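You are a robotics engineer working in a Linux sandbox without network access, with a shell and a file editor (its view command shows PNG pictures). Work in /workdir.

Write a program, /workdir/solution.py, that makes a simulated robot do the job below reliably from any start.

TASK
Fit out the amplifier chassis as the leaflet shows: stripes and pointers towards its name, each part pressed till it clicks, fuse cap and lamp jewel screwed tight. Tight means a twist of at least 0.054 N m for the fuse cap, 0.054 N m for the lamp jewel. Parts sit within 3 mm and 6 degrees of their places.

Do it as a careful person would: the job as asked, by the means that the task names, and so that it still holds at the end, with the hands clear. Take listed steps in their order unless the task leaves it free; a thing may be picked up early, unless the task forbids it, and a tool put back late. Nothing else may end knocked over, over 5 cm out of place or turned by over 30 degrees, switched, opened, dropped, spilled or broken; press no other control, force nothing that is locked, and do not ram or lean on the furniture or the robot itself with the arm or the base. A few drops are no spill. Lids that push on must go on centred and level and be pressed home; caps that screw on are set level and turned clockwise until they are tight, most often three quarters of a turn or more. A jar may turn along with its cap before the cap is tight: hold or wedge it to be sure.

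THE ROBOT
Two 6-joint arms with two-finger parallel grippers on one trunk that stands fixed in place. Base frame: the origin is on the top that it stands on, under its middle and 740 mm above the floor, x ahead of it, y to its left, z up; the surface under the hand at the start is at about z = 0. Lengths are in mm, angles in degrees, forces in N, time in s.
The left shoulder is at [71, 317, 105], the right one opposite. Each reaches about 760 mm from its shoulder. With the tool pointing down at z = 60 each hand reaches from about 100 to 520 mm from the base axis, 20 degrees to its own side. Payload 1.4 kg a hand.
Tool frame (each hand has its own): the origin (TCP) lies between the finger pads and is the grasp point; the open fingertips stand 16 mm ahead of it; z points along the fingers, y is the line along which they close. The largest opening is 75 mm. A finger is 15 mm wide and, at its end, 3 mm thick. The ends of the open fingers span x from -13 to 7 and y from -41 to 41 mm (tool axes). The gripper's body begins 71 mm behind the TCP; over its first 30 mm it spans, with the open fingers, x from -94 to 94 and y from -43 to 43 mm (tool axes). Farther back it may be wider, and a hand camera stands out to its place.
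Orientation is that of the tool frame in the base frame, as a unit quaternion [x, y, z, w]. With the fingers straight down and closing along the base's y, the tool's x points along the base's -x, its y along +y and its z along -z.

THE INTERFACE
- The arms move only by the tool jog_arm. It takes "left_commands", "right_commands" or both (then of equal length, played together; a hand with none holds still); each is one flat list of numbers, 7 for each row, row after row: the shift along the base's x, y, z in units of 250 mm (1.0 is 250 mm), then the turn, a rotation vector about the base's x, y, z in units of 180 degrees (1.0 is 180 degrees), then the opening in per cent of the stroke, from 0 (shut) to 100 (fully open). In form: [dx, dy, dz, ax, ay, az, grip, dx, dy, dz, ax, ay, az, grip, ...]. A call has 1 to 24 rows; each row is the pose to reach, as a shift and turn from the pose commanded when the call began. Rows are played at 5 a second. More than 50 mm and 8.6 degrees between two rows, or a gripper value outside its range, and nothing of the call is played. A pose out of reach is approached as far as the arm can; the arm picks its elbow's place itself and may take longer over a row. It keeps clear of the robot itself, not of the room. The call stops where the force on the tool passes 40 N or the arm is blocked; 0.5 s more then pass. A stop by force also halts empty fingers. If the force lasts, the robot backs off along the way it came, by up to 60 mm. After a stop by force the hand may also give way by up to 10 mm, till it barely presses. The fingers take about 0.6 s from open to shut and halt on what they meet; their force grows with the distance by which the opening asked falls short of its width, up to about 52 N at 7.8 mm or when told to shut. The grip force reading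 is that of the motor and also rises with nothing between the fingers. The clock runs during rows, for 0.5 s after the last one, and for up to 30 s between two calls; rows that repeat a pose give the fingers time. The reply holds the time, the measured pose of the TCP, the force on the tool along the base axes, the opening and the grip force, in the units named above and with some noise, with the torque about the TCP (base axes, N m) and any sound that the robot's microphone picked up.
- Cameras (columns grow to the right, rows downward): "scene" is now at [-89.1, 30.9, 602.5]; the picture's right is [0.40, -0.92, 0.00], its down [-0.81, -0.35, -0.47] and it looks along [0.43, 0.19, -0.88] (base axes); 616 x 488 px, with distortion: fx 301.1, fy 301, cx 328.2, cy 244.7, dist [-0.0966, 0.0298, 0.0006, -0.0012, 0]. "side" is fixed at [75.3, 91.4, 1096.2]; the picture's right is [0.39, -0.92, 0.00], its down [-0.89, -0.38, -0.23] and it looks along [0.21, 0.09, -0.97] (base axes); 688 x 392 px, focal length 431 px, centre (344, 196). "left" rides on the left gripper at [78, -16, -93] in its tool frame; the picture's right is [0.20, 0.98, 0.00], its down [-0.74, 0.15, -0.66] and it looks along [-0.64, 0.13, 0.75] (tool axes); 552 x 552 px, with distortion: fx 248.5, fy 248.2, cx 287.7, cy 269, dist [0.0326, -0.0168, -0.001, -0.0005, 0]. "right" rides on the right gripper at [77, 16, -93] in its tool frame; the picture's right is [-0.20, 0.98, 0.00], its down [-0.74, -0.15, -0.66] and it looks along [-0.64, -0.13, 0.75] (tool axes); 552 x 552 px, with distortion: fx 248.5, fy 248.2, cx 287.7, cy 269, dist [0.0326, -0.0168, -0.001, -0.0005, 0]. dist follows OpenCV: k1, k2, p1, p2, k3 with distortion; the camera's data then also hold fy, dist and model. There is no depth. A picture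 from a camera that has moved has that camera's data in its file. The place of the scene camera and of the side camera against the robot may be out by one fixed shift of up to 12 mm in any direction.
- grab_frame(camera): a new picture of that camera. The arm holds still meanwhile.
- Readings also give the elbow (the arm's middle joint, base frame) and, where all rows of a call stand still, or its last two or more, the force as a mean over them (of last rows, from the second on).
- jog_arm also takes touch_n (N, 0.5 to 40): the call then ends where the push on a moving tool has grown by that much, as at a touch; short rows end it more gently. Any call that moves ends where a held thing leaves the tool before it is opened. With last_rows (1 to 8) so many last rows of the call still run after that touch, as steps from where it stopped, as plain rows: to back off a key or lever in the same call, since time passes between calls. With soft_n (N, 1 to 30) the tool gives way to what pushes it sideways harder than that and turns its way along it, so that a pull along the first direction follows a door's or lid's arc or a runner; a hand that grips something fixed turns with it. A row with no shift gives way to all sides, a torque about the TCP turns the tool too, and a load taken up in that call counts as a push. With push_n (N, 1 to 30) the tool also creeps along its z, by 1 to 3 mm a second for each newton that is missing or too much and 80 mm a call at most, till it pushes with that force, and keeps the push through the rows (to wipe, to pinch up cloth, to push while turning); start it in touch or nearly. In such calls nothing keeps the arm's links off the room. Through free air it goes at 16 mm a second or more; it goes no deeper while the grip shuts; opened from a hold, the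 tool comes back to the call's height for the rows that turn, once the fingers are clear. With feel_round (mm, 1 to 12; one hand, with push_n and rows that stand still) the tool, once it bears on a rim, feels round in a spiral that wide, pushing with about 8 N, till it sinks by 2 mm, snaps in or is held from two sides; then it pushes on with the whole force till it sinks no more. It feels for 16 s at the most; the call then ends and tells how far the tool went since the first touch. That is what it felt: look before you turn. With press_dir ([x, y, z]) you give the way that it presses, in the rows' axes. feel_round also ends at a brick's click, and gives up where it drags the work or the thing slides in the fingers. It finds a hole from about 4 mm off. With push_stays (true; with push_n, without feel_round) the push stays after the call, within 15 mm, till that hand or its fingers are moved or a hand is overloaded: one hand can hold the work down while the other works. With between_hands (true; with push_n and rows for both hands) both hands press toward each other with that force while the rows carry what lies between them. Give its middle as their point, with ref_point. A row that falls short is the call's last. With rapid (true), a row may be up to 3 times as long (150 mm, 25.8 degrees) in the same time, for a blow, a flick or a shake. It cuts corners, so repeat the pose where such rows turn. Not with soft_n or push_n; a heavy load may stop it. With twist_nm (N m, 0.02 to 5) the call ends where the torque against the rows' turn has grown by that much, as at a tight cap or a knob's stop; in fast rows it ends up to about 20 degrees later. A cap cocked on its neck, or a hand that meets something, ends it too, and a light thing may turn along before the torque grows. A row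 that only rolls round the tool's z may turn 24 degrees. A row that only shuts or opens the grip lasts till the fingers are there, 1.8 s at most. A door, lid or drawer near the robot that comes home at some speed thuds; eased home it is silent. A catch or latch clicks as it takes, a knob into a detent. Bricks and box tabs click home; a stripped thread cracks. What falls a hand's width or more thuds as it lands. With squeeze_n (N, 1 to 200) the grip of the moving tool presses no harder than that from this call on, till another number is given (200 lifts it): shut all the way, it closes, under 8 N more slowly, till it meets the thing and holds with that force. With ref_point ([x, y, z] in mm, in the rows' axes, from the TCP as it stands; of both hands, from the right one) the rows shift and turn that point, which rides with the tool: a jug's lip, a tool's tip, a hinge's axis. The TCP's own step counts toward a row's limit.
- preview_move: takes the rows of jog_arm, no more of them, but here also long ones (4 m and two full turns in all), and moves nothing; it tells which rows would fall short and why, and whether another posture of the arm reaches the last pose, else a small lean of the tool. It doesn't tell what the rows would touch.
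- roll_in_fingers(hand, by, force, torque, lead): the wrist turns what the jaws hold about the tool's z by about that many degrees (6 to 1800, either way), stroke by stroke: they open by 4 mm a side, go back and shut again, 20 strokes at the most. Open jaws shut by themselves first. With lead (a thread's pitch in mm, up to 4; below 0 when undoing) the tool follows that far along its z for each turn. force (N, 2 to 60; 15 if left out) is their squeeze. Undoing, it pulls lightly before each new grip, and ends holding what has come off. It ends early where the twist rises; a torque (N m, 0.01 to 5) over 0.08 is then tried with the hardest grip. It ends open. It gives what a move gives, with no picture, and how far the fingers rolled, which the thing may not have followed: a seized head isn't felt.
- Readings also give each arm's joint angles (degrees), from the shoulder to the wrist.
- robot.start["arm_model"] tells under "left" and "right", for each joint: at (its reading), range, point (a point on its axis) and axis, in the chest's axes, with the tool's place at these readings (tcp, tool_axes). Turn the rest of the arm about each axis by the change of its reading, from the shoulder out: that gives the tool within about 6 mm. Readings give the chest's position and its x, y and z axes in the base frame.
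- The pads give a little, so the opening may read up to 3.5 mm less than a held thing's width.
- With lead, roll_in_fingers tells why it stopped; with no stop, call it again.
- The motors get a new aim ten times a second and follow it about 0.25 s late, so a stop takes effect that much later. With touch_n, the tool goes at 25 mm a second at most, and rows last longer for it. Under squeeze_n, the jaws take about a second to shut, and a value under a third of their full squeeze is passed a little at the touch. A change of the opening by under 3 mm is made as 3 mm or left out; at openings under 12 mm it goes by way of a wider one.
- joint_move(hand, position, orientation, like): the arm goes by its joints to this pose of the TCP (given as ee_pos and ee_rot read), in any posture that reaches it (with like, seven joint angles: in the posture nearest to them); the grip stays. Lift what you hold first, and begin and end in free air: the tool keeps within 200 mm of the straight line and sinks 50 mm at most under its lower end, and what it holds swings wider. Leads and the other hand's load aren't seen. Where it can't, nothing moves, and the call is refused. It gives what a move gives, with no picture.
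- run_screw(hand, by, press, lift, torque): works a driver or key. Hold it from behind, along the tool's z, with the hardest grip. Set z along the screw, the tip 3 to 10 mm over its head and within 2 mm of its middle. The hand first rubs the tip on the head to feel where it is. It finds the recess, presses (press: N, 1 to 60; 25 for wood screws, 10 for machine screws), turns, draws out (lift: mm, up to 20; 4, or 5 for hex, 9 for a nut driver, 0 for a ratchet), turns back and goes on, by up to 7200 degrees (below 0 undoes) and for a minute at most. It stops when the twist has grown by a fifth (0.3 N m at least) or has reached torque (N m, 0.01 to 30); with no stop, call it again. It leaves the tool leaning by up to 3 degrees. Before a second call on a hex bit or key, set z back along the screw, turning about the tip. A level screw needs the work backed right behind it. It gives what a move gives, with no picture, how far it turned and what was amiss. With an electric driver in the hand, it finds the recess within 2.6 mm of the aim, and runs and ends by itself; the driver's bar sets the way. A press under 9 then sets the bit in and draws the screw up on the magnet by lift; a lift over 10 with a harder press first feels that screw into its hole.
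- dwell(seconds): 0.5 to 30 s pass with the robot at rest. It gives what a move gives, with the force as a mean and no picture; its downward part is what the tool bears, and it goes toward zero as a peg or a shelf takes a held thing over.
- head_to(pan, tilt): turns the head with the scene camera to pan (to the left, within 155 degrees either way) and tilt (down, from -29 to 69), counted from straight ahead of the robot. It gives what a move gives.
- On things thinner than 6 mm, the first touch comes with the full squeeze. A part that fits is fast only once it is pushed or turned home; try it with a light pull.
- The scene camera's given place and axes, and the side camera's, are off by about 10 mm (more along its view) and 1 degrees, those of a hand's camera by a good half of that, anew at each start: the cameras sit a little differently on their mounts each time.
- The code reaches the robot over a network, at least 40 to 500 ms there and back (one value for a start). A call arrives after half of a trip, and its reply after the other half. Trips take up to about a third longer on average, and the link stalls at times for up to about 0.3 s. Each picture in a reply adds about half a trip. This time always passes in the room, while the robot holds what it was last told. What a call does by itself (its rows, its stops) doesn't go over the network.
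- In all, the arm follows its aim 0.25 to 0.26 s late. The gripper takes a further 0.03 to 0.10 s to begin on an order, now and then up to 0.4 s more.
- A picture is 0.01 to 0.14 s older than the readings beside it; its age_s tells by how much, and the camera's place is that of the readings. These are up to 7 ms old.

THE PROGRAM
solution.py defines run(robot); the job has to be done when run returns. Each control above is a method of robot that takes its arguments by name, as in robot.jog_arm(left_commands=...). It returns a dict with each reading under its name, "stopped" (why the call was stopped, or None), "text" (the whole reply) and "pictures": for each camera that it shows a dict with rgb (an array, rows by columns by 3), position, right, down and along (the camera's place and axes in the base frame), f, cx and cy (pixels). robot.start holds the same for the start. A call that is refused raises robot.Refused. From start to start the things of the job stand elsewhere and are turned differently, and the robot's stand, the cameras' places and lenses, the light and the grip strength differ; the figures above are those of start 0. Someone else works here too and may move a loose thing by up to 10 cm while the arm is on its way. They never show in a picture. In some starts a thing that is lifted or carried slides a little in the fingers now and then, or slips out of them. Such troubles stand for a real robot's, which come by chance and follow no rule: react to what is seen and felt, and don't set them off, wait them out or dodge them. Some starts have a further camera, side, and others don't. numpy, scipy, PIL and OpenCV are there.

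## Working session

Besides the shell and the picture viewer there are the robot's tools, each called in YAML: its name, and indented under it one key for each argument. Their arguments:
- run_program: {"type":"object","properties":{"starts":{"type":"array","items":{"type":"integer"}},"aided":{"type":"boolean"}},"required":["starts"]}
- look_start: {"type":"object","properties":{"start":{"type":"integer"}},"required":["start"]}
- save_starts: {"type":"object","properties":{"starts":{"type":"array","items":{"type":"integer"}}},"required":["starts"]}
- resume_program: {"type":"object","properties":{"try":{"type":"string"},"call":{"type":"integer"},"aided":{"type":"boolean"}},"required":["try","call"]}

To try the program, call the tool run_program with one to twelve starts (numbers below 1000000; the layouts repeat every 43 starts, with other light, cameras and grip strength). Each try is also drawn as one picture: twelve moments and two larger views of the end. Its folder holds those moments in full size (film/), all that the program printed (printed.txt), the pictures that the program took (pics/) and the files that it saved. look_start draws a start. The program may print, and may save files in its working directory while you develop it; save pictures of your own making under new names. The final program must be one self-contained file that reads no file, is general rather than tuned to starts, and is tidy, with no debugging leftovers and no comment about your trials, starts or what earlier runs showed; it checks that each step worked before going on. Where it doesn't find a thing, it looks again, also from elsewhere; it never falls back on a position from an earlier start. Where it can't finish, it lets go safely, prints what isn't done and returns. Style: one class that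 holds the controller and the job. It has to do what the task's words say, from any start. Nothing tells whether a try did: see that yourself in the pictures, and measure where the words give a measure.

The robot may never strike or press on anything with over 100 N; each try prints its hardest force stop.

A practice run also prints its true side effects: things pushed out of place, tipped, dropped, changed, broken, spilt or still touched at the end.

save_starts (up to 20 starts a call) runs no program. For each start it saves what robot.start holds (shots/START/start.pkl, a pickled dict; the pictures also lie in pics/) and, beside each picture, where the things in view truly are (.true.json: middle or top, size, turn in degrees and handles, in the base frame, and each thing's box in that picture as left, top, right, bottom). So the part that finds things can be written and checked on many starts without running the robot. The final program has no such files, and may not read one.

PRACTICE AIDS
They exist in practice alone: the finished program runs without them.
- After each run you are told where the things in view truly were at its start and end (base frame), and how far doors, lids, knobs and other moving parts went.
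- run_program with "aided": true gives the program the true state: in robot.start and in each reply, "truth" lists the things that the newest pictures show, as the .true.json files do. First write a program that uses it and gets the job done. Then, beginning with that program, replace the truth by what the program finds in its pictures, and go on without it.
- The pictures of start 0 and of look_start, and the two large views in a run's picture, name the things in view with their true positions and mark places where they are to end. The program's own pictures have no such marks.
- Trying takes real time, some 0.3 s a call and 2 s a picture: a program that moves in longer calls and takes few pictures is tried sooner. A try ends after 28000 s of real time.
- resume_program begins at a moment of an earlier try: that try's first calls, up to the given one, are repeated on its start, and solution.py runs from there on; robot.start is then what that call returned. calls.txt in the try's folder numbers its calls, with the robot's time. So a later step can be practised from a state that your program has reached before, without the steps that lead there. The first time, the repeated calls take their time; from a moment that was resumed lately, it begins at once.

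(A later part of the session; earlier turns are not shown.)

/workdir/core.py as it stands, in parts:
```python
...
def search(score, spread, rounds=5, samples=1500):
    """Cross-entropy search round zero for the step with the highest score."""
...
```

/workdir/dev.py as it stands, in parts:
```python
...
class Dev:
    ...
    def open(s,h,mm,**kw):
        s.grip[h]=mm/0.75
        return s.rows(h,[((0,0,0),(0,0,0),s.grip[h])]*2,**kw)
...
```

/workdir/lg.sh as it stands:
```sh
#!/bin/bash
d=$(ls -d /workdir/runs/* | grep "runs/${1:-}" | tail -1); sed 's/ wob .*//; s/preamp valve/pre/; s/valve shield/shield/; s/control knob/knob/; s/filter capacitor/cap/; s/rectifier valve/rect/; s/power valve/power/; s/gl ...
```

run_program:
  starts: [1000,1016,1085,1090,1091,1093]
  aided: true

```text
start 1000: the program ran to its end; ended at 3236 s after 1088 calls; force stops 0; side effects: none; picture: runs/068_start1000/film.png
truly, at the start (base frame, mm): filter capacitor middle [338.0, 678.0, 21.0], turned 90.0 degrees; filter capacitor middle [340.0, 480.0, 44.0], turned -80.0 degrees; rectifier valve middle [448.0, 573.0, 24.0], turned -159.0 degrees; power valve middle [416.0, 559.0, 51.0], turned -96.0 degrees; power valve middle [417.0, 480.0, 51.0], turned -95.0 degrees; preamp valve middle [263.0, 640.0, 38.0], turned -81.0 degrees; preamp valve middle [263.0, 560.0, 38.0], turned -102.0 degrees; preamp valve middle [263.0, 480.0, 38.0], turned -82.0 degrees; valve shield middle [417.0, 20.0, 37.0], turned -83.0 degrees; valve shield middle [417.0, -60.0, 37.0], turned -91.0 degrees; valve shield middle [417.0, -140.0, 37.0], turned -95.0 degrees; control knob middle [340.0, 20.0, 15.0], turned -95.0 degrees; control knob middle [340.0, -60.0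, 15.0], turned -96.0 degrees; control knob middle [340.0, -140.0, 15.0], turned -91.0 degrees; fuse cap middle [263.0, -60.0, 18.0], turned -90.0 degrees; lamp jewel middle [263.0, -140.0, 15.0], turned -90.0 degrees
truly, at the end (base frame, mm): glass fuse middle [263.0, 20.0, 21.0], turned -90.0 degrees; filter capacitor middle [389.0, 465.0, 21.0], turned 73.0 degrees; filter capacitor middle [412.0, 219.0, 87.0], turned -90.0 degrees; rectifier valve middle [457.0, 583.0, 23.0], turned -162.0 degrees; power valve middle [425.0, 569.0, 51.0], turned -98.0 degrees; power valve middle [423.0, 490.0, 51.0], turned -97.0 degrees; preamp valve middle [274.0, 655.0, 38.0], turned -83.0 degrees; preamp valve middle [272.0, 575.0, 38.0], turned -103.0 degrees; preamp valve middle [269.0, 495.0, 38.0], turned -84.0 degrees; valve shield middle [417.0, 20.0, 37.0], turned -83.0 degrees; valve shield middle [417.0, -60.0, 37.0], turned -91.0 degrees; valve shield middle [417.0, -140.0, 37.0], turned -95.0 degrees; control knob middle [340.0, 20.0, 15.0], turned -95.0 degrees; control knob middle [340.0, -60.0, 15.0], turned -96.0 degrees; control knob middle [340.0, -140.0, 15.0], turned -91.0 degrees; fuse cap middle [263.0, -60.0, 18.0], turned -90.0 degrees
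the left arm was stopped: stopped in row 6 (left hand): the held thing left the tool; the commanded pose is now the measured one
a filter capacitor does not go into its place
a filter capacitor does not go into its place
a filter capacitor sits too badly in the fingers
the left arm was stopped: stopped in row 8 (left hand): the held thing left the tool; the commanded pose is now the measured one
a filter capacitor is not to be found
a filter capacitor is not to be found
a filter capacitor is not to be found
a filter capacitor is not to be found
a filter capacitor is not to be found
a filter capacitor is not to be found
a filter capacitor is not to be found
a filter capacitor is not to be found
a filter capacitor is not to be found
done 1

start 1016: the program ran to its end; ended at 2450 s after 894 calls; force stops 0; side effects: none; picture: runs/068_start1016/film.png
truly, at the start (base frame, mm): filter capacitor middle [340.0, 590.0, 44.0], turned -87.0 degrees; filter capacitor middle [340.0, 430.0, 44.0], turned -80.0 degrees; rectifier valve middle [417.0, 590.0, 56.0], turned -83.0 degrees; power valve middle [425.0, 551.0, 21.0], turned 65.0 degrees; power valve middle [417.0, 430.0, 51.0], turned -95.0 degrees; preamp valve middle [263.0, 590.0, 38.0], turned -81.0 degrees; preamp valve middle [263.0, 510.0, 38.0], turned -102.0 degrees; preamp valve middle [263.0, 430.0, 38.0], turned -82.0 degrees; valve shield middle [417.0, -30.0, 37.0], turned -83.0 degrees; valve shield middle [417.0, -110.0, 37.0], turned -91.0 degrees; valve shield middle [417.0, -190.0, 37.0], turned -95.0 degrees; control knob middle [340.0, -30.0, 15.0], turned -95.0 degrees; control knob middle [340.0, -110.0, 15.0], turned -96.0 degrees; control knob middle [340.0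, -190.0, 15.0], turned -91.0 degrees; fuse cap middle [263.0, -110.0, 18.0], turned -90.0 degrees; lamp jewel middle [263.0, -190.0, 15.0], turned -90.0 degrees
truly, at the end (base frame, mm): filter capacitor middle [412.0, 231.0, 87.0], turned -89.0 degrees; filter capacitor middle [413.0, 169.0, 87.0], turned -90.0 degrees; rectifier valve middle [340.0, 308.0, 99.0], turned -90.0 degrees; power valve middle [340.0, 240.0, 94.0], turned -90.0 degrees; power valve middle [341.0, 172.0, 94.0], turned -90.0 degrees; preamp valve middle [270.0, 270.0, 81.0], turned -90.0 degrees; preamp valve middle [270.0, 218.0, 81.0], turned -91.0 degrees; valve shield middle [270.0, 322.0, 80.0], turned -22.0 degrees; valve shield middle [270.0, 270.0, 80.0], turned -111.0 degrees; valve shield middle [270.0, 218.0, 80.0], turned -75.0 degrees; control knob middle [270.0, 168.0, 60.0], turned -89.0 degrees; control knob middle [270.0, 122.0, 60.0], turned -90.0 degrees; control knob middle [270.0, 76.0, 60.0], turned -90.0 degrees; fuse cap middle [336.0, 117.0, 75.0], turned 101.0 degrees; lamp jewel middle [324.0, 72.0, 61.0], turned -40.0 degrees; valve tray middle [341.0, 509.0, 10.0], turned -90.0 degrees
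the chassis is fitted out
done 17

start 1085: the program ran to its end; ended at 2520 s after 957 calls; force stops 0; side effects: none; picture: runs/068_start1085/film.png
truly, at the start (base frame, mm): filter capacitor middle [340.0, 690.0, 44.0], turned -87.0 degrees; filter capacitor middle [340.0, 530.0, 44.0], turned -80.0 degrees; rectifier valve middle [400.0, 728.0, 25.0], turned -87.0 degrees; power valve middle [421.0, 669.0, 33.0], turned 132.0 degrees; power valve middle [417.0, 530.0, 51.0], turned -95.0 degrees; preamp valve middle [263.0, 690.0, 38.0], turned -81.0 degrees; preamp valve middle [263.0, 610.0, 38.0], turned -102.0 degrees; preamp valve middle [263.0, 530.0, 38.0], turned -82.0 degrees; valve shield middle [417.0, 70.0, 37.0], turned -83.0 degrees; valve shield middle [417.0, -10.0, 37.0], turned -91.0 degrees; valve shield middle [417.0, -90.0, 37.0], turned -95.0 degrees; control knob middle [340.0, 70.0, 15.0], turned -95.0 degrees; control knob middle [340.0, -10.0, 15.0], turned -96.0 degrees; control knob middle [340.0, -90.0, 15.0], turned -91.0 degrees; fuse cap middle [263.0, -10.0, 18.0], turned -90.0 degrees; lamp jewel middle [263.0, -90.0, 15.0], turned -90.0 degrees
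truly, at the end (base frame, mm): filter capacitor middle [412.0, 331.0, 87.0], turned -90.0 degrees; filter capacitor middle [412.0, 269.0, 87.0], turned -89.0 degrees; rectifier valve middle [340.0, 408.0, 99.0], turned -90.0 degrees; power valve middle [340.0, 340.0, 94.0], turned -90.0 degrees; power valve middle [339.0, 272.0, 94.0], turned -89.0 degrees; preamp valve middle [270.0, 422.0, 81.0], turned -90.0 degrees; preamp valve middle [270.0, 370.0, 81.0], turned -88.0 degrees; preamp valve middle [270.0, 318.0, 81.0], turned -90.0 degrees; valve shield middle [270.0, 422.0, 80.0], turned -52.0 degrees; valve shield middle [270.0, 370.0, 80.0], turned -80.0 degrees; valve shield middle [270.0, 318.0, 80.0], turned 75.0 degrees; control knob middle [270.0, 268.0, 60.0], turned -91.0 degrees; control knob middle [270.0, 222.0, 60.0], turned -91.0 degrees; control knob middle [270.0, 176.0, 60.0], turned -90.0 degrees; fuse cap middle [336.0, 217.0, 75.0], turned -60.0 degrees; lamp jewel middle [324.0, 172.0, 61.0], turned -49.0 degrees
a control knob is not where it was
the chassis is fitted out
done 17

start 1090: the program ran to its end; ended at 2226 s after 913 calls; force stops 0; side effects: none; picture: runs/068_start1090/film.png
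truly, at the start (base frame, mm): filter capacitor middle [340.0, 390.0, 44.0], turned -87.0 degrees; filter capacitor middle [340.0, 230.0, 44.0], turned -80.0 degrees; rectifier valve middle [339.0, 569.0, 19.0], turned 130.0 degrees; power valve middle [417.0, 310.0, 51.0], turned -97.0 degrees; power valve middle [417.0, 230.0, 51.0], turned -95.0 degrees; preamp valve middle [263.0, 390.0, 38.0], turned -81.0 degrees; preamp valve middle [263.0, 310.0, 38.0], turned -102.0 degrees; preamp valve middle [263.0, 230.0, 38.0], turned -82.0 degrees; valve shield middle [417.0, -230.0, 37.0], turned -83.0 degrees; valve shield middle [417.0, -310.0, 37.0], turned -91.0 degrees; valve shield middle [417.0, -390.0, 37.0], turned -95.0 degrees; control knob middle [340.0, -230.0, 15.0], turned -95.0 degrees; control knob middle [340.0, -310.0, 15.0], turned -96.0 degrees; control knob middle [340.0, -390.0, 15.0], turned -91.0 degrees; fuse cap middle [263.0, -310.0, 18.0], turned -90.0 degrees; lamp jewel middle [263.0, -390.0, 15.0], turned -90.0 degrees
truly, at the end (base frame, mm): glass fuse middle [336.0, -82.0, 66.0], turned -91.0 degrees; filter capacitor middle [411.0, 31.0, 87.0], turned -89.0 degrees; filter capacitor middle [412.0, -31.0, 87.0], turned -90.0 degrees; rectifier valve middle [340.0, 108.0, 99.0], turned -90.0 degrees; power valve middle [340.0, -28.0, 94.0], turned -91.0 degrees; power valve middle [340.0, 40.0, 94.0], turned -90.0 degrees; preamp valve middle [270.0, 18.0, 81.0], turned -91.0 degrees; preamp valve middle [270.0, 122.0, 81.0], turned -89.0 degrees; preamp valve middle [270.0, 70.0, 81.0], turned -88.0 degrees; valve shield middle [270.0, 122.0, 80.0], turned -115.0 degrees; valve shield middle [270.0, 70.0, 80.0], turned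 -30.0 degrees; valve shield middle [270.0, 18.0, 80.0], turned -14.0 degrees; control knob middle [270.0, -32.0, 60.0], turned -90.0 degrees; control knob middle [270.0, -78.0, 60.0], turned -90.0 degrees; control knob middle [270.0, -124.0, 60.0], turned -90.0 degrees; fuse cap middle [336.0, -83.0, 75.0], turned -89.0 degrees
the chassis is fitted out
done 17

start 1091: the program ran to its end; ended at 2170 s after 929 calls; force stops 0; side effects: none; picture: runs/068_start1091/film.png
truly, at the start (base frame, mm): filter capacitor middle [290.0, 590.0, 44.0], turned -87.0 degrees; filter capacitor middle [290.0, 430.0, 44.0], turned -80.0 degrees; rectifier valve middle [386.0, 620.0, 24.0], turned 118.0 degrees; power valve middle [292.0, 686.0, 16.0], turned 95.0 degrees; power valve middle [367.0, 430.0, 51.0], turned -95.0 degrees; preamp valve middle [213.0, 590.0, 38.0], turned -81.0 degrees; preamp valve middle [213.0, 510.0, 38.0], turned -102.0 degrees; preamp valve middle [213.0, 430.0, 38.0], turned -82.0 degrees; valve shield middle [367.0, -30.0, 37.0], turned -83.0 degrees; valve shield middle [367.0, -110.0, 37.0], turned -91.0 degrees; valve shield middle [367.0, -190.0, 37.0], turned -95.0 degrees; control knob middle [290.0, -30.0, 15.0], turned -95.0 degrees; control knob middle [290.0, -110.0, 15.0], turned -96.0 degrees; control knob middle [290.0, -190.0, 15.0], turned -91.0 degrees; fuse cap middle [213.0, -110.0, 18.0], turned -90.0 degrees; lamp jewel middle [213.0, -190.0, 15.0], turned -90.0 degrees
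truly, at the end (base frame, mm): filter capacitor middle [362.0, 169.0, 87.0], turned -90.0 degrees; filter capacitor middle [362.0, 231.0, 87.0], turned -90.0 degrees; rectifier valve middle [290.0, 308.0, 99.0], turned -90.0 degrees; power valve middle [291.0, 240.0, 94.0], turned -90.0 degrees; power valve middle [290.0, 172.0, 94.0], turned -90.0 degrees; preamp valve middle [220.0, 218.0, 81.0], turned -91.0 degrees; preamp valve middle [220.0, 270.0, 81.0], turned -90.0 degrees; preamp valve middle [220.0, 322.0, 81.0], turned -92.0 degrees; valve shield middle [220.0, 322.0, 80.0], turned -100.0 degrees; valve shield middle [220.0, 270.0, 80.0], turned -101.0 degrees; valve shield middle [220.0, 218.0, 80.0], turned 42.0 degrees; control knob middle [220.0, 168.0, 60.0], turned -90.0 degrees; control knob middle [220.0, 122.0, 60.0], turned -92.0 degrees; control knob middle [220.0, 76.0, 60.0], turned -90.0 degrees; fuse cap middle [286.0, 117.0, 75.0], turned -58.0 degrees; lamp jewel middle [274.0, 72.0, 61.0], turned -62.0 degrees
the left arm was stopped: stopped in row 5 (left hand): the held thing left the tool; the commanded pose is now the measured one
the chassis is fitted out
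done 17

start 1093: the program ran to its end; ended at 1990 s after 805 calls; force stops 0; side effects: none; picture: runs/068_start1093/film.png
truly, at the start (base frame, mm): filter capacitor middle [340.0, 590.0, 44.0], turned -87.0 degrees; filter capacitor middle [340.0, 430.0, 44.0], turned -80.0 degrees; rectifier valve middle [413.0, 743.0, 19.0], turned 27.0 degrees; power valve middle [417.0, 510.0, 51.0], turned -97.0 degrees; power valve middle [417.0, 430.0, 51.0], turned -95.0 degrees; preamp valve middle [263.0, 590.0, 38.0], turned -81.0 degrees; preamp valve middle [263.0, 510.0, 38.0], turned -102.0 degrees; preamp valve middle [263.0, 430.0, 38.0], turned -82.0 degrees; valve shield middle [417.0, -30.0, 37.0], turned -83.0 degrees; valve shield middle [417.0, -110.0, 37.0], turned -91.0 degrees; valve shield middle [417.0, -190.0, 37.0], turned -95.0 degrees; control knob middle [340.0, -30.0, 15.0], turned -95.0 degrees; control knob middle [340.0, -110.0, 15.0], turned -96.0 degrees; control knob middle [340.0, -190.0, 15.0], turned -91.0 degrees; fuse cap middle [263.0, -110.0, 18.0], turned -90.0 degrees; lamp jewel middle [263.0, -190.0, 15.0], turned -90.0 degrees
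truly, at the end (base frame, mm): filter capacitor middle [412.0, 231.0, 87.0], turned -89.0 degrees; filter capacitor middle [411.0, 169.0, 87.0], turned -90.0 degrees; rectifier valve middle [340.0, 308.0, 99.0], turned -91.0 degrees; power valve middle [340.0, 240.0, 94.0], turned -90.0 degrees; power valve middle [340.0, 172.0, 94.0], turned -90.0 degrees; preamp valve middle [270.0, 218.0, 81.0], turned -91.0 degrees; preamp valve middle [270.0, 322.0, 81.0], turned -88.0 degrees; preamp valve middle [270.0, 270.0, 81.0], turned -90.0 degrees; valve shield middle [270.0, 322.0, 80.0], turned -112.0 degrees; valve shield middle [270.0, 270.0, 80.0], turned 19.0 degrees; valve shield middle [270.0, 218.0, 80.0], turned -25.0 degrees; control knob middle [270.0, 168.0, 60.0], turned -90.0 degrees; control knob middle [270.0, 122.0, 60.0], turned -89.0 degrees; control knob middle [270.0, 76.0, 60.0], turned -91.0 degrees; fuse cap middle [336.0, 117.0, 75.0], turned -58.0 degrees; lamp jewel middle [324.0, 72.0, 61.0], turned -39.0 degrees
the chassis is fitted out
done 17
```

```bash
cd /workdir; grep -h "=== seat" runs/068_*/log.txt | awk '{print $NF}' | sort -n | sed -n '1p;$p'; for d in runs/068_*; do tail -1 $d/log.txt; done; W=175 ./lg.sh '068_start1000$' | grep -v -e stroke -e "gap \[" | awk '$1>=43 && $1<=420' | cut -d' ' -f2,4- | head -150
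```

```text
423
466
1088  3236s done 1 cpu 1324
 894  2450s done 17 cpu 132
 957  2520s done 17 cpu 165
 913  2226s done 17 cpu 123
 929  2170s done 17 cpu 152
 805  1990s done 17 cpu 112
43 m True 0.87 0.61 cap at [0 230.1 -42.9] yaw 30 tilt 0.2 | err [0 0.2 0.1] T 10 tilt 0 foot -43 marks 0
43 m False 07 0.18 cap at [0 390.1 -43] yaw 0 | err [1.8 -38 23] T -180 tilt 90 foot -51 marks 0
43 m True 0.70 0.56 power at [77 230.1 -42.9] yaw -12 | err [0 0.2 0.1] T -5 tilt 0 foot -43 marks 0
43 m True 0.59 0.50 power at [76.9 310 -43] yaw -6 tilt 0.2 | err [0.8 0.9 0] T -6 tilt 0 foot -43 known marks 0
43 m False 0.00 0.19 rect at [77 390.1 -43] yaw 0 | err [-30.8 67.2 32] T -69 tilt 86 foot -57 marks 0
43 m True 0.76 0.52 pre at [-77 230.1 -40.8] yaw 15 | err [0 0.1 0.2] T 8 tilt 0 foot -41 marks 0
43 m True 0.62 0.55 pre at [-76.9 310.1 -41] yaw 15 | err [0 0.1 0] T -12 tilt 0 foot -41 marks 0
43 m True 0.66 0.45 pre at [-77 390.3 -41] yaw 30 | err [0 0.2 0] T 9 tilt 0 foot -41 marks 0
43 m True 0.76 0.51 shield at [77.4 -230.3 -44.9] yaw 0 | err [0.4 -0.3 0.1] T 7 tilt 0 foot -45 marks 5
43 m True 0.78 0.47 shield at [76.9 -310.6 -44.8] yaw 0 | err [-0.1 -0.6 0.2] T -1 tilt 0 foot -45 marks 5
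43 m True 0.67 0.44 shield at [76.9 -390 -44.9] yaw 0 | err [-0.2 0 0.1] T -5 tilt 0 foot -45 marks 5
43 m True 0.53 0.76 fuse at [-77 -230 -44.7] yaw 0 marks 5
43 m True 0.91 0.63 jewel at [-76.8 -390.1 -44.4] yaw 0 | err [0.2 -0.1 0.6] T 0 tilt 0 foot -45 marks 5
43 m True 0.86 0.69 fuse cap at [-77.1 -310.1 -44] yaw 0 | err [-0.1 -0.1 0.5] T 0 tilt 0 foot -45 marks 5
43 m True 0.89 0.62 knob at [0.2 -230.1 -44.5] yaw -6.4 | err [0.2 -0.1 0.5] T -5 tilt 0 foot -45 known marks 5
43 m True 0.91 0.64 knob at [0.1 -310.1 -44.4] yaw -5 | err [0.1 -0.1 0.6] T -6 tilt 0 foot -45 known marks 5
43 m True 0.90 0.65 knob at [0 -390 -44.1] yaw -2.1 | err [0 0 0.9] T -1 tilt 0 foot -45 known marks 5
43 LOCATE cap [0 390.1 -43]
43 match cap at [-40.6 428.4 -27.2] yaw 178.9 tilt 90.6 head 1 | err [-1.6 0.8 1.4] T -180 tilt 90 foot -51
51 match cap at [-40.7 428.5 -28.3] yaw 0.4 tilt 89.4 head 0 | err [-1.7 0.7 1.1] T -180 tilt 90 foot -51
51 LOCATE rect [77 390 -43]
51 match rect at [87.8 368.9 -29.5] yaw -65.7 tilt 85.7 head -66 | err [-0.1 1.4 0.1] T -69 tilt 86 foot -57
60 match rect at [88.1 368.7 -30.1] yaw -66.9 tilt 85.9 head -67 | err [-0.7 0.7 -0.6] T -69 tilt 86 foot -57
60 === seat 0 cap cpu 59 MB 430
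64 m True 0.23 0.49 cap at [0.5 230.2 -43.1] yaw 9.2 | err [0.5 0.1 -0.1] T 10 tilt 0 foot -43 known marks 0
64 plan cap [0.5 230.2 -43.1] left cost 4.4 tilt 10 az -10 h 64 yaw 0 final 0.2s
64 PICK left cap at [0.5 230.2 -43.1] yaw 9.2 | err [0.5 0.1 -0.1] T 10 tilt 0 foot -43
69 settle [0.6 -0.7 1] [-0.2 0.4 -1.7] [-0.4 0.2 -0.7] q [-32.3 10.7 94.6 64.1 86.3 -32]
70 m True 0.63 0.52 cap at [0.2 230 -43.1] yaw 9.1 | err [0.2 0 -0.1] T 10 tilt 0 foot -43 known marks 3
74 settle [-0.8 -0.3 -1] [0.3 1.3 -0.2] [0.2 -0.7 1.5] q [-31.4 12.9 101.5 54.8 86.4 -31.4]
75 m True 0.64 0.42 cap at [0.5 230 -43.1] yaw 9 | err [0.4 0 -0.1] T 10 tilt 0 foot -43 known marks 0
78 opening 31.5
78 PUT [72 -31 0] yaw 0
79 ! stopped in row 6 (left hand): the held thing left the tool; the commanded pose is now the md one
79 SETBACK the left arm was stopped: stopped in row 6 (left hand): the held thing left the tool; the commanded pose is now the md one
79 === seat 0 cap cpu 62 MB 430
79 LOCATE cap [36.3 170.6 84.4]
87 match cap at [-56.5 231 -28.5] yaw 81.2 tilt 89.7 head 81 | err [-0.6 -1.5 -0.3] T -99 tilt 90 foot -52
95 match cap at [-55.9 230.7 -28] yaw 81.2 tilt 90 head 81 | err [-0.3 -1.7 0.1] T -99 tilt 90 foot -52
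95 plan cap [-55.9 230.7 -28] left cost 43.4 tilt 100 az 0 h 24 yaw 0 via [-130.8 127.1 -33.6] 3.0s
95 PICK left cap at [-55.9 230.7 -28] yaw 81.2 tilt 90 head 81 | err [-0.3 -1.7 0.1] T -99 tilt 90 foot -52
100 m True 0.74 0.39 cap at [-55.4 232.2 -27] yaw -98.7 tilt 91 head 81 | err [0.1 -0.2 0.3] T -99 tilt 90 foot -52 marks 0
103 m True 0.46 0.39 cap at [-55.6 233.2 -27.8] yaw -99 tilt 90.3 head 81 | err [0.3 0.7 0] T -99 tilt 90 foot -52 marks 0
107 opening 31.8
107 PUT [-130.8 127.1 -33.6] yaw 0
111 held cap at [-129.8 127.4 -9.7] yaw 86.9 tilt 89.7 head 120 | err [0.5 1.3 0.5] T -59 tilt 90 foot -34 sup 0.40 0.37 apart 1.6 marks 2
113 lower [1.8 1.5 0.5] F [0.7 -0.5 5.4]
118 m True 0.67 0.41 cap at [-126.2 128.2 -32.1] yaw -59.4 tilt 91 head 121 | err [0.8 0 0.2] T -59 tilt 90 foot -57 marks 2
118 === seat 0 cap cpu 81 MB 430
119 plan cap [-126.2 128.2 -32.1] left cost 23.1 tilt 60 az -10 h 68 yaw 0 via [0 230.1 -43] 0.5s
119 PICK left cap at [-126.2 128.2 -32.1] yaw -59.4 tilt 91 head 121 | err [0.8 0 0.2] T -59 tilt 90 foot -57
124 m True 0.77 0.58 cap at [-125.2 126.4 -33.1] yaw -58.7 tilt 90.1 head 121 | err [1.6 -2 -0.1] T -59 tilt 90 foot -57 marks 0
127 m True 0.77 0.53 cap at [-125.1 126.1 -31.7] yaw -58.7 tilt 90.7 head 121 | err [1.7 -2.3 0.9] T -59 tilt 90 foot -57 marks 0
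131 opening 31.8
131 PUT [0 230.1 -43] yaw -0
136 held cap at [-0.6 231.2 -8.1] yaw 0.1 | err [1.5 -0.8 0.9] T 138 tilt 1 foot -10 sup 0.50 0.46 apart 2.6 marks 0
136 holder 0.00 left
138 lower [6.4 2.3 14.1] F [-0.8 -0.7 4.1]
139 felt 2.8
143 held cap at [-6.8 230.5 -27.2] yaw 0.1 tilt 4.5 | err [-1 -0.8 -0.3] T 138 tilt 1 foot -28 sup 0.43 0.52 apart 5.5 SLID [-6 1.1 -1.6 0.8 4.2 0] marks 0
143 holder 0.00 left
145 lower [-0.2 -0.4 -0.2] F [-1 -0.9 2.2]
150 m True 0.23 0.50 cap at [3 230.4 -42.7] yaw 30 | err [1 -0.6 0.3] T 137 tilt 0 foot -43 marks 0
150 === seat 0 cap cpu 85 MB 430
154 m True 0.58 0.64 cap at [3 229.1 -43] yaw 122.9 | err [1 -1.9 0] T 137 tilt 0 foot -43 marks 0
158 m True 0.49 0.63 cap at [1.9 229.8 -42.8] yaw 137.3 | err [-0.1 -1.1 0.2] T 137 tilt 0 foot -43 known marks 0
158 plan cap [1.9 229.8 -42.8] left cost 5.3 tilt 10 az 0 h 64 yaw 0 final 0.2s
158 PICK left cap at [1.9 229.8 -42.8] yaw 137.3 | err [-0.1 -1.1 0.2] T 137 tilt 0 foot -43
163 settle [0.1 -0.9 -0.7] [-0.2 1.3 1.5] [0.2 -0.8 -0.6] q [-33.5 13 91.7 75.7 101.5 104.6]
164 m True 0.60 0.51 cap at [1.3 230.7 -43.2] yaw 137.2 tilt 0.2 | err [-0.6 -0.3 -0.2] T 137 tilt 0 foot -43 known marks 2
167 m True 0.56 0.48 cap at [1.2 230.8 -43.1] yaw 137.1 tilt 0.2 | err [-0.7 -0.2 -0.1] T 137 tilt 0 foot -43 known marks 0
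170 m True 0.58 0.45 cap at [1.3 230.8 -43.2] yaw 137 | err [-0.6 -0.2 -0.2] T 137 tilt 0 foot -43 known marks 0
173 opening 31.8
173 PUT [72 -31 0] yaw 0
177 held cap at [71.3 -30.1 36.8] yaw 0 tilt 0.3 | err [0.5 -0.2 -0.2] T 0 tilt 0 foot 36 sup 1.00 0.96 apart 0.5 marks 6
181 settle [0.6 -0.5 -2] [-0.7 1.4 -2] [-0.4 -0.4 0.9] q [13.1 18.3 80.9 69.1 93.1 13.8]
182 held cap at [71.6 -31 18.6] yaw 0.1 tilt 0.2 | err [0.6 0.1 -0.4] T 0 tilt 0 foot 18 sup 0.99 0.95 apart 0.3 marks 6
184 lower [1.3 0.2 9.5] F [0.3 -0.4 2.6]
188 ! heard: snap
189 lean [0.2 0.3] 
189 press True [0.5 0.4 -0.2]
191 === seat 1 cap cpu 91 MB 431
191 plan cap [-41 428.3 -28.3] left cost 38.6 tilt 70 az 30 h 69 yaw 50 via [1 390.4 -43] 0.5s
191 PICK left cap at [-41 428.3 -28.3] yaw 0.4 tilt 89.4 head 0 | err [-2 0.5 1.1] T -180 tilt 90 foot -51
196 m True 0.63 0.42 cap at [-40.6 428.4 -26.9] yaw -179.1 tilt 91.1 head 1 | err [-1.6 1.4 1.3] T -180 tilt 90 foot -51 marks 0
201 settle [-0.3 -0.1 4.6] [-0.5 0 4.6] [-0.2 0.5 4.4] [-0.5 0 4.6] q [-36.7 63 39.6 76 129 -29.2]
202 m True 0.56 0.41 cap at [-41.1 427.8 -26.4] yaw -178.3 tilt 91.6 head 2 | err [-2.1 1.1 1.6] T -180 tilt 90 foot -51 marks 0
207 settle [-0.6 0.4 5.1] [0.1 0.3 5] [-0.9 0.9 4.7] [-0.3 0.2 5.1] q [-36.6 64.4 37 78.1 129.3 -28.7]
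208 m True 0.63 0.40 cap at [-40.7 427.6 -26.1] yaw -178.1 tilt 91.7 head 2 | err [-1.8 0.9 1.8] T -180 tilt 90 foot -51 marks 0
213 settle [-1 0.5 5.1] [-0.1 0.4 4.7] [-0.9 1 4.7] [-0.6 0 5] q [-36.6 64.2 37.4 77.8 129.4 -28.3]
214 m True 0.64 0.41 cap at [-40.6 427.7 -26.2] yaw -178 tilt 91.6 head 2 | err [-1.6 0.9 1.8] T -180 tilt 90 foot -51 marks 0
219 settle [-0.6 0.3 5.2] [-1.2 0.5 4.6] [0.2 0.1 4.3] [0 -0.3 4.8] q [-36.5 64.3 37.2 77.9 129.3 -28.4]
220 m True 0.59 0.41 cap at [-39.6 427.3 -26.3] yaw -178.1 tilt 91.6 head 2 | err [-0.6 0.6 1.7] T -180 tilt 90 foot -51 marks 0
223 opening 31.8
223 PUT [0.9 390.4 -43] yaw 50
227 held cap at [1.9 389.6 -8] yaw 50.1 | err [0 1.6 0] T -67 tilt 3 foot -10 sup 0.46 0.42 apart 0.4 marks 0
227 holder 0.56 left
229 lower [3.8 3.2 11.3] F [-0.7 -0.7 2.1]
230 felt 0
234 settle [1.2 -1.2 -0.1] [-0.7 -0.7 -2.2] [0 0.2 -0.2] q [-36.2 4.3 134.1 -24.2 132.3 18.5]
235 held cap at [1.8 389.5 -26.1] yaw 50.1 tilt 0.4 | err [0 2.7 -0.1] T -67 tilt 2 foot -28 sup 0.46 0.41 apart 0.4 marks 0
235 holder 0.55 left
237 lower [1.5 1.8 5.6] F [-1.4 -2 5.2]
241 held cap at [1.2 390.6 -26.4] yaw 50.1 tilt 0.3 | err [0.4 2.6 0.6] T -67 tilt 3 foot -28 sup 0.44 0.40 apart 0.4 marks 0
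241 holder 0.56 left
243 lower [3.4 7 10.5] F [-1.3 -1.9 1.8]
248 held cap at [2.6 394.7 -25.7] yaw 50 tilt 0.2 | err [-0.3 2.7 0.3] T -67 tilt 3 foot -27 sup 0.46 0.41 apart 0.7 marks 0
248 holder 0.40 left
250 lower [3.9 6 9.3] F [-1 -0.5 2.2]
255 settle [1.1 -0.3 -0.6] [-0.9 -0.9 0.7] [0.4 0.1 0] q [-35.8 4 134.8 -24.7 132.7 18.8]
256 held cap at [1.7 387.2 -26.1] yaw 50.1 | err [-0.2 3.2 -0.1] T -67 tilt 3 foot -28 sup 0.46 0.43 apart 1 marks 0
256 holder 0.27 left
258 lower [4.8 4.4 6.8] F [-1.1 -0.9 4.6]
262 held cap at [-1.6 391.1 -25.9] yaw 49.9 tilt 0.3 | err [-0.4 3.1 0.1] T -68 tilt 3 foot -27 sup 0.46 0.42 apart 2 marks 0
262 holder 0.54 left
264 lower [0.6 3.4 5.9] F [-3 -2.2 6.3]
268 held cap at [6.6 393.7 -26.4] yaw 49.9 tilt 0.3 | err [-0.2 3.7 0.6] T -68 tilt 3 foot -28 sup 0.44 0.44 apart 1.2 marks 0
268 holder 0.23 left
270 lower [3.9 1.8 5.3] F [-2.5 -2 5.3]
274 held cap at [2.1 397.7 -25.8] yaw 50 tilt 0.4 | err [-0.6 2.8 0.2] T -68 tilt 2 foot -27 sup 0.46 0.43 apart 1.9 marks 0
274 holder 0.28 left
276 lower [4.4 6 11.1] F [-0.5 -1.3 2.5]
277 SETBACK a cap does not go into its place
277 === seat 1 cap cpu 103 MB 431
278 PUT [0.9 390.4 -43] yaw 50
282 settle [1.3 -0.2 -1.4] [-1.1 0.8 0.3] [0.7 -1 0.3] q [-36 2 131.7 -19.4 132.6 18.7]
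283 held cap at [2.4 389.5 -7.4] yaw 50.2 tilt 0.3 | err [0.6 2.6 0.6] T -67 tilt 2 foot -9 sup 0.48 0.44 apart 0.6 marks 0
283 holder 0.59 left
285 lower [2.9 3.3 11.3] F [-0.2 0.1 0.7]
286 felt 0
289 held cap at [6.8 397 -25.7] yaw 49.3 tilt 0.2 | err [-0.2 2.9 0.3] T -68 tilt 3 foot -27 sup 0.48 0.44 apart 0.6 marks 0
289 holder 0.58 left
291 lower [1 2.4 5.7] F [-2.1 -1.7 5.9]
295 held cap at [6.4 396.9 -26.1] yaw 49.2 | err [0.5 2.8 -0.1] T -68 tilt 3 foot -27 sup 0.46 0.42 apart 2.1 marks 0
295 holder 0.56 left
297 lower [3.3 6.2 10] F [-1.8 -2.1 1.9]
301 held cap at [8.7 400.2 -24.5] yaw 49.2 tilt 0.3 | err [0.6 3 0.5] T -69 tilt 3 foot -26 sup 0.50 0.45 apart 0.6 marks 0
301 holder 0.40 left
303 lower [4.4 6.2 8.6] F [-1.1 -0.8 1.8]
307 held cap at [4.8 393.7 -24.6] yaw 49.4 tilt 0.2 | err [-0.2 2.6 0.4] T -68 tilt 3 foot -26 sup 0.47 0.43 apart 0.7 marks 0
307 holder 0.18 left
309 lower [5.5 2.9 6.3] F [-1 -0.5 4.4]
314 held cap at [2.3 396.8 -26] yaw 49.2 tilt 0.2 | err [0.4 3 0] T -69 tilt 2 foot -27 sup 0.47 0.43 apart 1 marks 0
314 holder 0.50 left
316 lower [-0.3 1.3 4.7] F [-2.4 -0.9 4.8]
321 held cap at [10 398.7 -24.9] yaw 49.3 | err [0 2.7 0.1] T -69 tilt 2 foot -26 sup 0.46 0.42 apart 0.6 marks 0
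321 holder 0.53 left
323 lower [5 6.5 10.8] F [0.1 -0.5 2.2]
328 settle [-1.3 -0.1 0.2] [1.4 -0.1 0.9] [-0.6 0.6 0.1] q [-38.2 7.2 131.2 -25.4 129.8 16.9]
329 held cap at [8.2 407.2 -25.4] yaw 49.3 tilt 0.2 | err [-0.7 3.3 0.6] T -69 tilt 2 foot -27 sup 0.46 0.42 apart 0.6 marks 0
```

```bash
cd /workdir; cat > t68.py <<'E'
import glob,re
rows=[]
for f in sorted(glob.glob('runs/0[3-6]*/log.txt')):
    put=None;yaw=None;k=0
    L=open(f).read().split('\n')
    for i,l in enumerate(L):
        m=re.search(r'PUT \[(\S+) (\S+) (\S+)\]',l)
        if m: put=float(m[3]);k=0
        m=re.search(r'held (.*?) at.*err \[(\S+) (\S+) (\S+)\] true yaw (\S+) tilt (\S+)',l)
        if m: name,yaw,tilt,err=m[1],float(m[5]),m[6],(m[2],m[3],m[4])
        m=re.search(r'lower \[(\S+) (\S+) (\S+)\]',l)
        if m and put is not None and -44<put<-40 and yaw is not None and 'felt' not in L[i+1]:
            k+=1;rows.append((f[5:-8],int(l.split()[0]),name[:6],k,float(m[3]),round((yaw+22.5)%45-22.5),tilt,m[1],m[2],err))
print(len(rows))
import numpy as np
h=np.array([r[4] for r in rows if r[2]!='preamp']);y=np.abs([r[5] for r in rows if r[2]!='preamp'])
for a,b in ((0,6),(6,12),(12,17),(17,23)):
    s=(y>=a)&(y<b);print(a,b,np.histogram(h[s],[-9,0,2,4,7.5,9,20])[0])
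for r in rows:
    if 2.5<r[4]<8.5 and r[0]!='068_start1000': print(*r)
E
python3 t68.py; W=175 ./lg.sh '068_start1000$' | grep -v -e stroke -e "gap \[" | awk '$1>329 && $1<=470' | cut -d' ' -f2,4- | head -40
```

```text
330
0 6 [31  3  1 14  7  4]
6 12 [29  5  0 22  0 10]
12 17 [28  5  0 22  1  5]
17 23 [31  5  2 31 24 11]
030_start10 213 power  1 5.2 9 0 4.8 1.5 ('2.9', '0.5', '4.7')
030_start10 220 power  2 4.2 9 1 3.6 1.8 ('3.4', '-0.2', '4.9')
030_start10 228 power  3 5.5 9 1 4.6 3.0 ('4.4', '0.1', '4.7')
030_start10 235 power  4 4.3 9 1 3.8 0.3 ('3.3', '-0.2', '5.6')
030_start10 242 power  5 4.4 9 1 2.0 3.3 ('3.3', '0.2', '5.3')
030_start10 250 power  6 4.5 9 1 3.3 1.5 ('4.0', '0.2', '4.9')
030_start10 256 power  7 5.2 9 1 5.1 2.8 ('4.4', '-0.5', '5.3')
030_start10 270 power  1 5.4 9 1 3.3 2.0 ('3.5', '0.7', '5.9')
030_start10 276 power  2 5.3 9 1 3.1 2.1 ('4.1', '-0.1', '5.8')
030_start10 282 power  3 5.4 9 2 3.9 2.4 ('4.8', '-0.1', '5.5')
030_start10 289 power  4 5.0 9 1 3.7 0.9 ('3.4', '0.8', '4.9')
030_start10 296 power  5 5.0 9 2 3.8 1.3 ('3.7', '1.1', '5.7')
030_start10 302 power  6 5.3 9 1 2.0 1.4 ('3.6', '-0.5', '5.2')
030_start10 308 power  7 5.3 9 1 3.3 1.6 ('4.1', '-0.4', '5.7')
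030_start10 320 power  1 3.0 19 5 -3.1 1.5 ('-0.3', '1.1', '1.7')
030_start10 584 preamp 1 5.5 5 12 1.6 -1.8 ('-1.1', '-0.1', '10.5')
030_start10 592 preamp 2 5.3 5 12 2.7 -2.3 ('-0.9', '0.0', '10.8')
030_start10 598 preamp 3 5.7 5 12 1.4 1.0 ('-0.6', '-0.0', '10.2')
030_start10 604 preamp 4 5.6 5 12 1.8 -1.0 ('-1.2', '-0.1', '10.2')
030_start10 611 preamp 5 5.7 5 12 2.2 -1.5 ('-1.4', '-0.6', '10.0')
030_start10 624 preamp 7 5.7 5 12 0.9 0.8 ('-1.3', '-0.3', '9.9')
030_start10 636 preamp 1 5.9 -20 12 3.1 -1.2 ('-1.3', '0.1', '10.4')
030_start10 642 preamp 2 5.6 -20 12 4.0 -1.9 ('-0.7', '-0.8', '10.6')
030_start10 648 preamp 3 5.5 -20 12 2.8 0.3 ('-0.9', '0.6', '10.8')
030_start10 655 preamp 4 5.6 -20 12 3.1 0.0 ('-0.5', '-0.5', '9.8')
030_start10 663 preamp 5 5.8 -20 12 3.7 -0.8 ('-0.9', '0.0', '10.7')
030_start10 669 preamp 6 5.6 -20 12 4.2 -1.3 ('-0.9', '0.0', '10.1')
030_start16 298 power  1 8.0 -21 4 4.4 -1.9 ('-0.1', '0.4', '7.8')
030_start16 305 power  2 8.4 -20 3 4.6 -1.3 ('0.1', '0.2', '7.6')
030_start16 325 power  5 8.1 -20 4 3.3 -2.4 ('0.8', '0.1', '8.1')
030_start16 331 power  6 8.3 -20 4 6.1 -2.1 ('1.2', '0.7', '8.5')
030_start16 339 power  7 8.2 -20 3 2.8 0.4 ('2.6', '0.3', '8.4')
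030_start16 352 power  1 6.9 -15 3 -0.5 4.6 ('0.5', '-1.5', '7.4')
030_start16 358 power  2 6.7 -15 3 -0.6 5.1 ('-0.1', '-1.3', '7.3')
030_start16 366 power  3 7.2 -15 2 0.0 3.0 ('0.8', '-2.1', '7.6')
030_start16 373 power  4 6.6 -16 3 -0.7 3.1 ('-0.4', '-1.5', '7.4')
030_start16 379 power  5 6.7 -15 3 1.2 4.7 ('-0.4', '-1.8', '6.9')
030_start16 386 power  6 7.2 -16 3 -0.1 4.8 ('-0.4', '-1.0', '7.6')
030_start16 392 power  7 7.5 -15 3 0.4 2.7 ('-0.1', '0.4', '7.4')
030_start16 404 power  1 7.4 -21 3 4.3 -1.4 ('0.8', '0.2', '7.4')
030_start16 411 power  2 7.6 -20 3 4.4 -0.9 ('0.5', '-0.0', '7.3')
030_start16 418 power  3 7.7 -21 3 3.3 -0.8 ('1.1', '0.6', '8.5')
030_start16 424 power  4 7.6 -20 4 4.5 0.3 ('1.0', '-0.0', '8.0')
030_start16 431 power  5 7.8 -21 3 3.7 -2.3 ('0.9', '-0.1', '8.2')
030_start16 437 power  6 7.8 -20 3 5.0 -2.9 ('1.7', '-0.2', '8.1')
030_start16 443 power  7 8.0 -21 3 2.9 -0.2 ('1.8', '-0.0', '8.3')
030_start16 455 power  1 7.4 5 3 3.9 -2.4 ('0.6', '0.3', '8.0')
030_start16 461 power  2 7.6 5 3 4.8 -3.6 ('0.1', '0.3', '8.1')
030_start16 469 power  3 7.0 5 3 3.2 -1.1 ('0.7', '0.3', '7.1')
030_start16 476 power  4 6.8 5 4 4.7 -1.2 ('0.4', '-0.1', '7.1')
030_start16 482 power  5 7.0 5 4 3.5 -3.0 ('0.7', '-0.0', '7.3')
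030_start16 489 power  6 6.9 5 4 4.6 -2.5 ('0.4', '0.3', '6.9')
030_start16 495 power  7 7.2 5 3 2.3 0.0 ('1.0', '-0.9', '8.1')
030_start16 507 power  1 7.2 -20 3 4.7 -0.6 ('0.5', '0.4', '7.7')
030_start16 513 power  2 7.3 -20 3 5.1 -0.7 ('-0.0', '0.8', '7.5')
030_start16 519 power  3 7.7 -21 3 4.2 -0.1 ('0.6', '0.5', '7.6')
030_start16 525 power  4 7.3 -20 3 5.6 -0.7 ('-0.1', '0.6', '7.7')
030_start16 531 power  5 7.6 -21 3 3.9 -2.0 ('-0.6', '0.6', '7.8')
030_start16 537 power  6 7.5 -21 3 5.5 -1.1 ('-0.1', '0.8', '7.8')
030_start16 543 power  7 8.0 -21 3 4.3 -0.7 ('0.4', '1.2', '8.3')
030_start16 554 power  1 7.4 5 3 -1.3 3.1 ('-1.1', '-0.8', '8.2')
030_start16 562 power  2 7.4 5 3 -2.0 4.3 ('-1.5', '-1.2', '7.3')
030_start16 568 power  3 7.4 5 2 -1.3 2.2 ('-1.3', '-0.4', '8.2')
030_start16 574 power  4 7.4 5 3 -1.8 2.7 ('-0.9', '-1.3', '7.7')
030_start16 580 power  5 7.1 5 2 -1.6 3.8 ('-0.7', '-0.7', '8.4')
030_start16 586 power  6 3.6 5 3 -2.4 4.1 ('-2.9', '1.2', '-4.4')
030_start16 833 preamp 1 4.8 10 7 0.0 0.5 ('0.8', '5.0', '-2.0')
030_start16 839 preamp 2 4.5 10 7 1.3 2.0 ('0.7', '5.5', '-1.5')
030_start16 845 preamp 3 4.9 10 7 1.3 0.5 ('0.9', '4.9', '-1.9')
030_start16 851 preamp 4 4.9 10 7 0.6 0.9 ('0.8', '4.9', '-1.6')
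030_start16 857 preamp 5 5.0 10 7 1.8 0.5 ('0.1', '5.2', '-2.1')
030_start16 864 preamp 6 4.3 10 7 0.7 1.2 ('0.2', '4.8', '-2.1')
030_start16 870 preamp 7 5.0 10 7 -0.3 1.7 ('0.3', '5.0', '-1.6')
030_start16 881 preamp 1 5.0 6 7 0.7 1.1 ('-2.9', '4.2', '-1.5')
030_start16 887 preamp 2 6.9 5 7 0.5 0.4 ('-0.3', '1.3', '1.3')
030_start16 894 preamp 3 7.5 7 20 0.2 0.2 ('-0.9', '1.0', '1.6')
030_start16 900 preamp 4 7.1 7 20 0.5 1.3 ('-1.0', '1.2', '1.4')
030_start16 906 preamp 5 6.9 7 20 0.2 0.4 ('-1.0', '1.1', '0.9')
030_start16 913 preamp 6 6.3 7 20 0.5 1.4 ('-1.0', '1.2', '1.2')
030_start16 919 preamp 7 7.8 7 20 1.6 0.4 ('-0.4', '0.9', '1.3')
030_start32 123 filter 1 6.1 -15 4 2.1 -0.5 ('-1.2', '1.9', '6.6')
030_start32 130 filter 2 6.0 -16 4 2.1 -0.8 ('-1.9', '2.1', '6.7')
030_start32 136 filter 3 6.2 -15 3 1.7 0.2 ('-1.8', '2.1', '6.3')
030_start32 142 filter 4 5.7 -15 4 1.6 -0.5 ('-3.3', '2.9', '7.1')
030_start32 148 filter 5 5.7 -16 4 0.9 -1.5 ('-3.7', '3.0', '6.6')
030_start32 156 filter 6 5.5 -16 3 3.4 -1.9 ('-3.4', '3.3', '6.9')
030_start32 162 filter 7 6.4 -16 3 1.5 0.5 ('-3.3', '2.8', '6.1')
030_start32 172 filter 1 5.4 -16 3 2.7 -0.8 ('-5.2', '4.4', '5.5')
030_start32 180 filter 2 5.4 -15 3 4.0 -2.0 ('-4.4', '3.7', '5.7')
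030_start32 186 filter 3 5.3 -16 3 2.3 -1.1 ('-4.9', '4.3', '5.8')
030_start32 192 filter 4 5.1 -16 3 1.8 -0.4 ('-5.6', '3.6', '6.5')
030_start32 199 filter 5 5.5 -16 3 1.9 -1.7 ('-6.0', '4.4', '6.1')
030_start32 205 filter 6 5.0 -16 3 4.1 -2.5 ('-5.8', '4.8', '5.4')
030_start32 213 filter 7 5.4 -16 2 1.0 0.2 ('-6.4', '5.1', '5.5')
030_start32 224 filter 1 5.8 19 3 2.1 -0.6 ('-5.8', '4.7', '6.9')
030_start32 230 filter 2 5.7 19 3 2.5 -3.1 ('-5.9', '4.1', '6.6')
030_start32 236 filter 3 5.6 19 3 1.1 -0.8 ('-6.7', '4.4', '6.1')
030_start32 242 filter 4 5.3 19 3 1.8 -0.9 ('-6.6', '4.8', '6.6')
030_start32 248 filter 5 5.8 19 3 2.1 -1.8 ('-6.6', '5.1', '6.0')
030_start32 254 filter 6 5.7 19 3 2.5 -3.3 ('-7.3', '5.5', '5.9')
030_start32 261 filter 7 5.6 19 3 3.3 -0.3 ('-7.5', '5.7', '5.9')
030_start32 272 filter 1 4.4 19 3 3.6 -2.8 ('-8.3', '6.7', '5.0')
030_start32 280 filter 2 4.8 19 3 2.4 -2.2 ('-8.6', '6.2', '5.2')
030_start32 288 filter 3 4.7 19 3 2.6 -1.0 ('-8.9', '5.9', '5.1')
030_start32 296 filter 4 4.5 19 3 1.7 -1.4 ('-8.6', '7.3', '5.4')
030_start32 302 filter 5 4.8 19 3 2.0 -2.0 ('-8.8', '6.5', '5.3')
030_start32 308 filter 6 4.5 19 3 2.3 -2.5 ('-8.3', '6.5', '5.9')
030_start32 314 filter 7 4.5 19 3 1.5 0.2 ('-8.2', '7.0', '5.7')
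030_start32 325 filter 1 5.7 -7 3 4.0 -1.1 ('-8.2', '6.3', '6.1')
030_start32 333 filter 2 5.3 -6 3 2.6 -2.3 ('-9.9', '8.7', '6.7')
030_start32 339 filter 3 5.5 -7 2 1.8 -1.9 ('-9.4', '8.7', '6.3')
030_start32 346 filter 4 5.5 -6 3 2.6 -1.9 ('-9.0', '9.5', '6.5')
030_start32 352 filter 5 5.3 -6 2 3.1 -2.8 ('-10.9', '10.4', '5.9')
030_start32 358 filter 6 5.4 -6 2 3.5 -2.4 ('-10.7', '9.8', '6.4')
030_start32 366 filter 7 5.7 -6 2 2.4 -1.0 ('-9.6', '9.4', '6.2')
030_start32 377 filter 1 3.8 19 3 2.3 -2.1 ('-10.9', '9.7', '4.9')
033_start11 224 filter 1 6.1 19 0 4.6 1.5 ('2.2', '1.0', '0.8')
033_start11 230 filter 2 4.4 19 0 3.6 3.0 ('1.7', '-0.1', '1.4')
035_start11 289 rectif 2 6.8 -1 14 3.5 -1.1 ('7.7', '-5.5', '-2.1')
035_start32 116 filter 1 6.2 -14 0 0.7 -0.7 ('-1.8', '1.2', '1.2')
037_start32 134 filter 1 7.1 -15 0 2.2 -0.6 ('-1.3', '0.5', '0.9')
046_start97 144 filter 1 6.7 7 1 5.1 0.3 ('-0.7', '0.3', '0.3')
047_start99 403 preamp 1 4.6 2 20 -1.8 0.8 ('5.9', '2.5', '-5.9')
047_start99 417 preamp 3 4.8 2 20 0.7 0.4 ('5.3', '2.6', '-5.3')
047_start99 423 preamp 4 4.5 2 20 -1.0 -1.5 ('5.7', '2.2', '-5.4')
047_start99 429 preamp 5 4.5 2 20 -2.0 -0.1 ('5.3', '1.8', '-5.2')
047_start99 436 preamp 6 4.6 2 20 8.3 1.9 ('5.4', '2.5', '-5.3')
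053_start120 312 rectif 3 6.3 3 13 4.3 -0.8 ('2.6', '-5.6', '-6.3')
053_start120 318 rectif 4 5.7 2 23 4.7 -0.9 ('2.4', '-4.9', '-7.7')
059_start122 144 filter 1 8.1 -1 0 0.7 1.2 ('-0.2', '-0.8', '-0.8')
331 lower [2 6.6 8] F [-0.9 -2.1 4.4]
332 SETBACK a cap does not go into its place
332 === seat 1 cap cpu 113 MB 431
333 PUT [4.8 396.5 -43] yaw 50
337 held cap at [6.4 397 -8] yaw 49.1 tilt 0.3 | err [-0.4 3.1 0] T -69 tilt 2 foot -9 sup 0.46 0.42 apart 0.6 marks 0
337 holder 0.56 left
339 lower [3.3 3.6 11] F [-0.4 -0.2 1]
340 felt -0.3
343 held cap at [7.5 398.5 -25.5] yaw 49 | err [0.5 2.6 0.5] T -69 tilt 2 foot -27 sup 0.45 0.41 apart 0.6 marks 0
343 holder 0.49 left
345 lower [1.8 1.2 5] F [-1.4 -2.7 5.3]
349 held cap at [7.7 397.6 -25.7] yaw 49.2 | err [-0.2 2.7 0.3] T -69 tilt 2 foot -27 sup 0.47 0.43 apart 0.6 marks 0
349 holder 0.59 left
351 lower [2.6 3.2 6.4] F [-1.8 -1.9 6.3]
356 settle [1.3 0.7 0.2] [0 -0.5 -1.6] [-1 0.4 0.3] q [-37.6 6.5 132.2 -25.7 130.5 17.2]
357 held cap at [7.3 402.1 -25.6] yaw 49.4 tilt 0.2 | err [0.4 3 0.4] T -69 tilt 2 foot -27 sup 0.47 0.43 apart 0.6 marks 0
357 holder 0.19 left
359 lower [4.5 5.1 8.2] F [-1.8 -0.6 2.8]
364 settle [-1.1 -1.1 -0.1] [0.8 0.5 1] [0.8 -0.7 0.4] q [-36.9 5.1 133.6 -25.4 130.6 17.6]
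365 held cap at [5.9 394.4 -25.7] yaw 49 tilt 0.2 | err [0 2.5 0.3] T -69 tilt 2 foot -27 sup 0.47 0.43 apart 0.6 marks 0
365 holder 0.27 left
367 lower [4.9 2.5 6] F [-2.4 -2 5.1]
371 held cap at [3 399.9 -26.9] yaw 49.1 | err [0 2.9 0.1] T -69 tilt 2 foot -28 sup 0.47 0.43 apart 0.6 marks 0
371 holder 0.55 left
373 lower [2.1 3.3 6.4] F [-3.9 -1.5 5]
374 SETBACK a cap sits too badly in the fingers
374 === seat 1 cap cpu 122 MB 431
375 PUT [43.1 471.1 -33.6] yaw 310
379 settle [-2.8 3.2 -0.8] [0.6 -1.4 -2.8] [0.3 0.6 0.7] q [-71.6 46.6 61.6 53.9 68.6 78.3]
380 held cap at [45.4 472.1 -8.9] yaw 60.2 tilt 89.9 head 150 | err [3.3 0.5 0.1] T -29 tilt 88 foot -30 sup 0.52 0.49 apart 0.8 marks 0
382 lower [1 1.5 -0.1] F [-1 2.6 1.5]
387 m True 0.62 0.52 cap at [43.5 473.4 -32.3] yaw -29.4 tilt 90.5 head 151 | err [1.1 0.3 0.4] T -29 tilt 90 foot -53 marks 0
387 plan cap [43.5 473.4 -32.3] left cost 31.8 tilt 60 az -20 h 70 yaw 10 via [4.9 243.3 -43] 0.5s
387 PICK left cap at [43.5 473.4 -32.3] yaw -29.4 tilt 90.5 head 151 | err [1.1 0.3 0.4] T -29 tilt 90 foot -53
392 m True 0.67 0.63 cap at [44.8 473.1 -33.7] yaw 151 tilt 90 head 151 | err [2.4 0 -0.7] T -29 tilt 90 foot -53 marks 0
396 settle [1 -1.6 2] [0.7 0.4 1.3] [0.6 -0.1 1.4] q [-74.4 52.7 61 51.6 58 75.3]
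397 m True 0.67 0.56 cap at [44.6 472.8 -32.4] yaw -29.1 tilt 90.5 head 151 | err [2.3 -0.2 0.2] T -29 tilt 90 foot -53 marks 0
401 m True 0.75 0.58 cap at [44.7 472.5 -32.7] yaw -29.1 tilt 90.3 head 151 | err [2.4 -0.6 0.1] T -29 tilt 90 foot -53 marks 0
404 opening 31.8
404 PUT [5.3 243 -43] yaw 10
```

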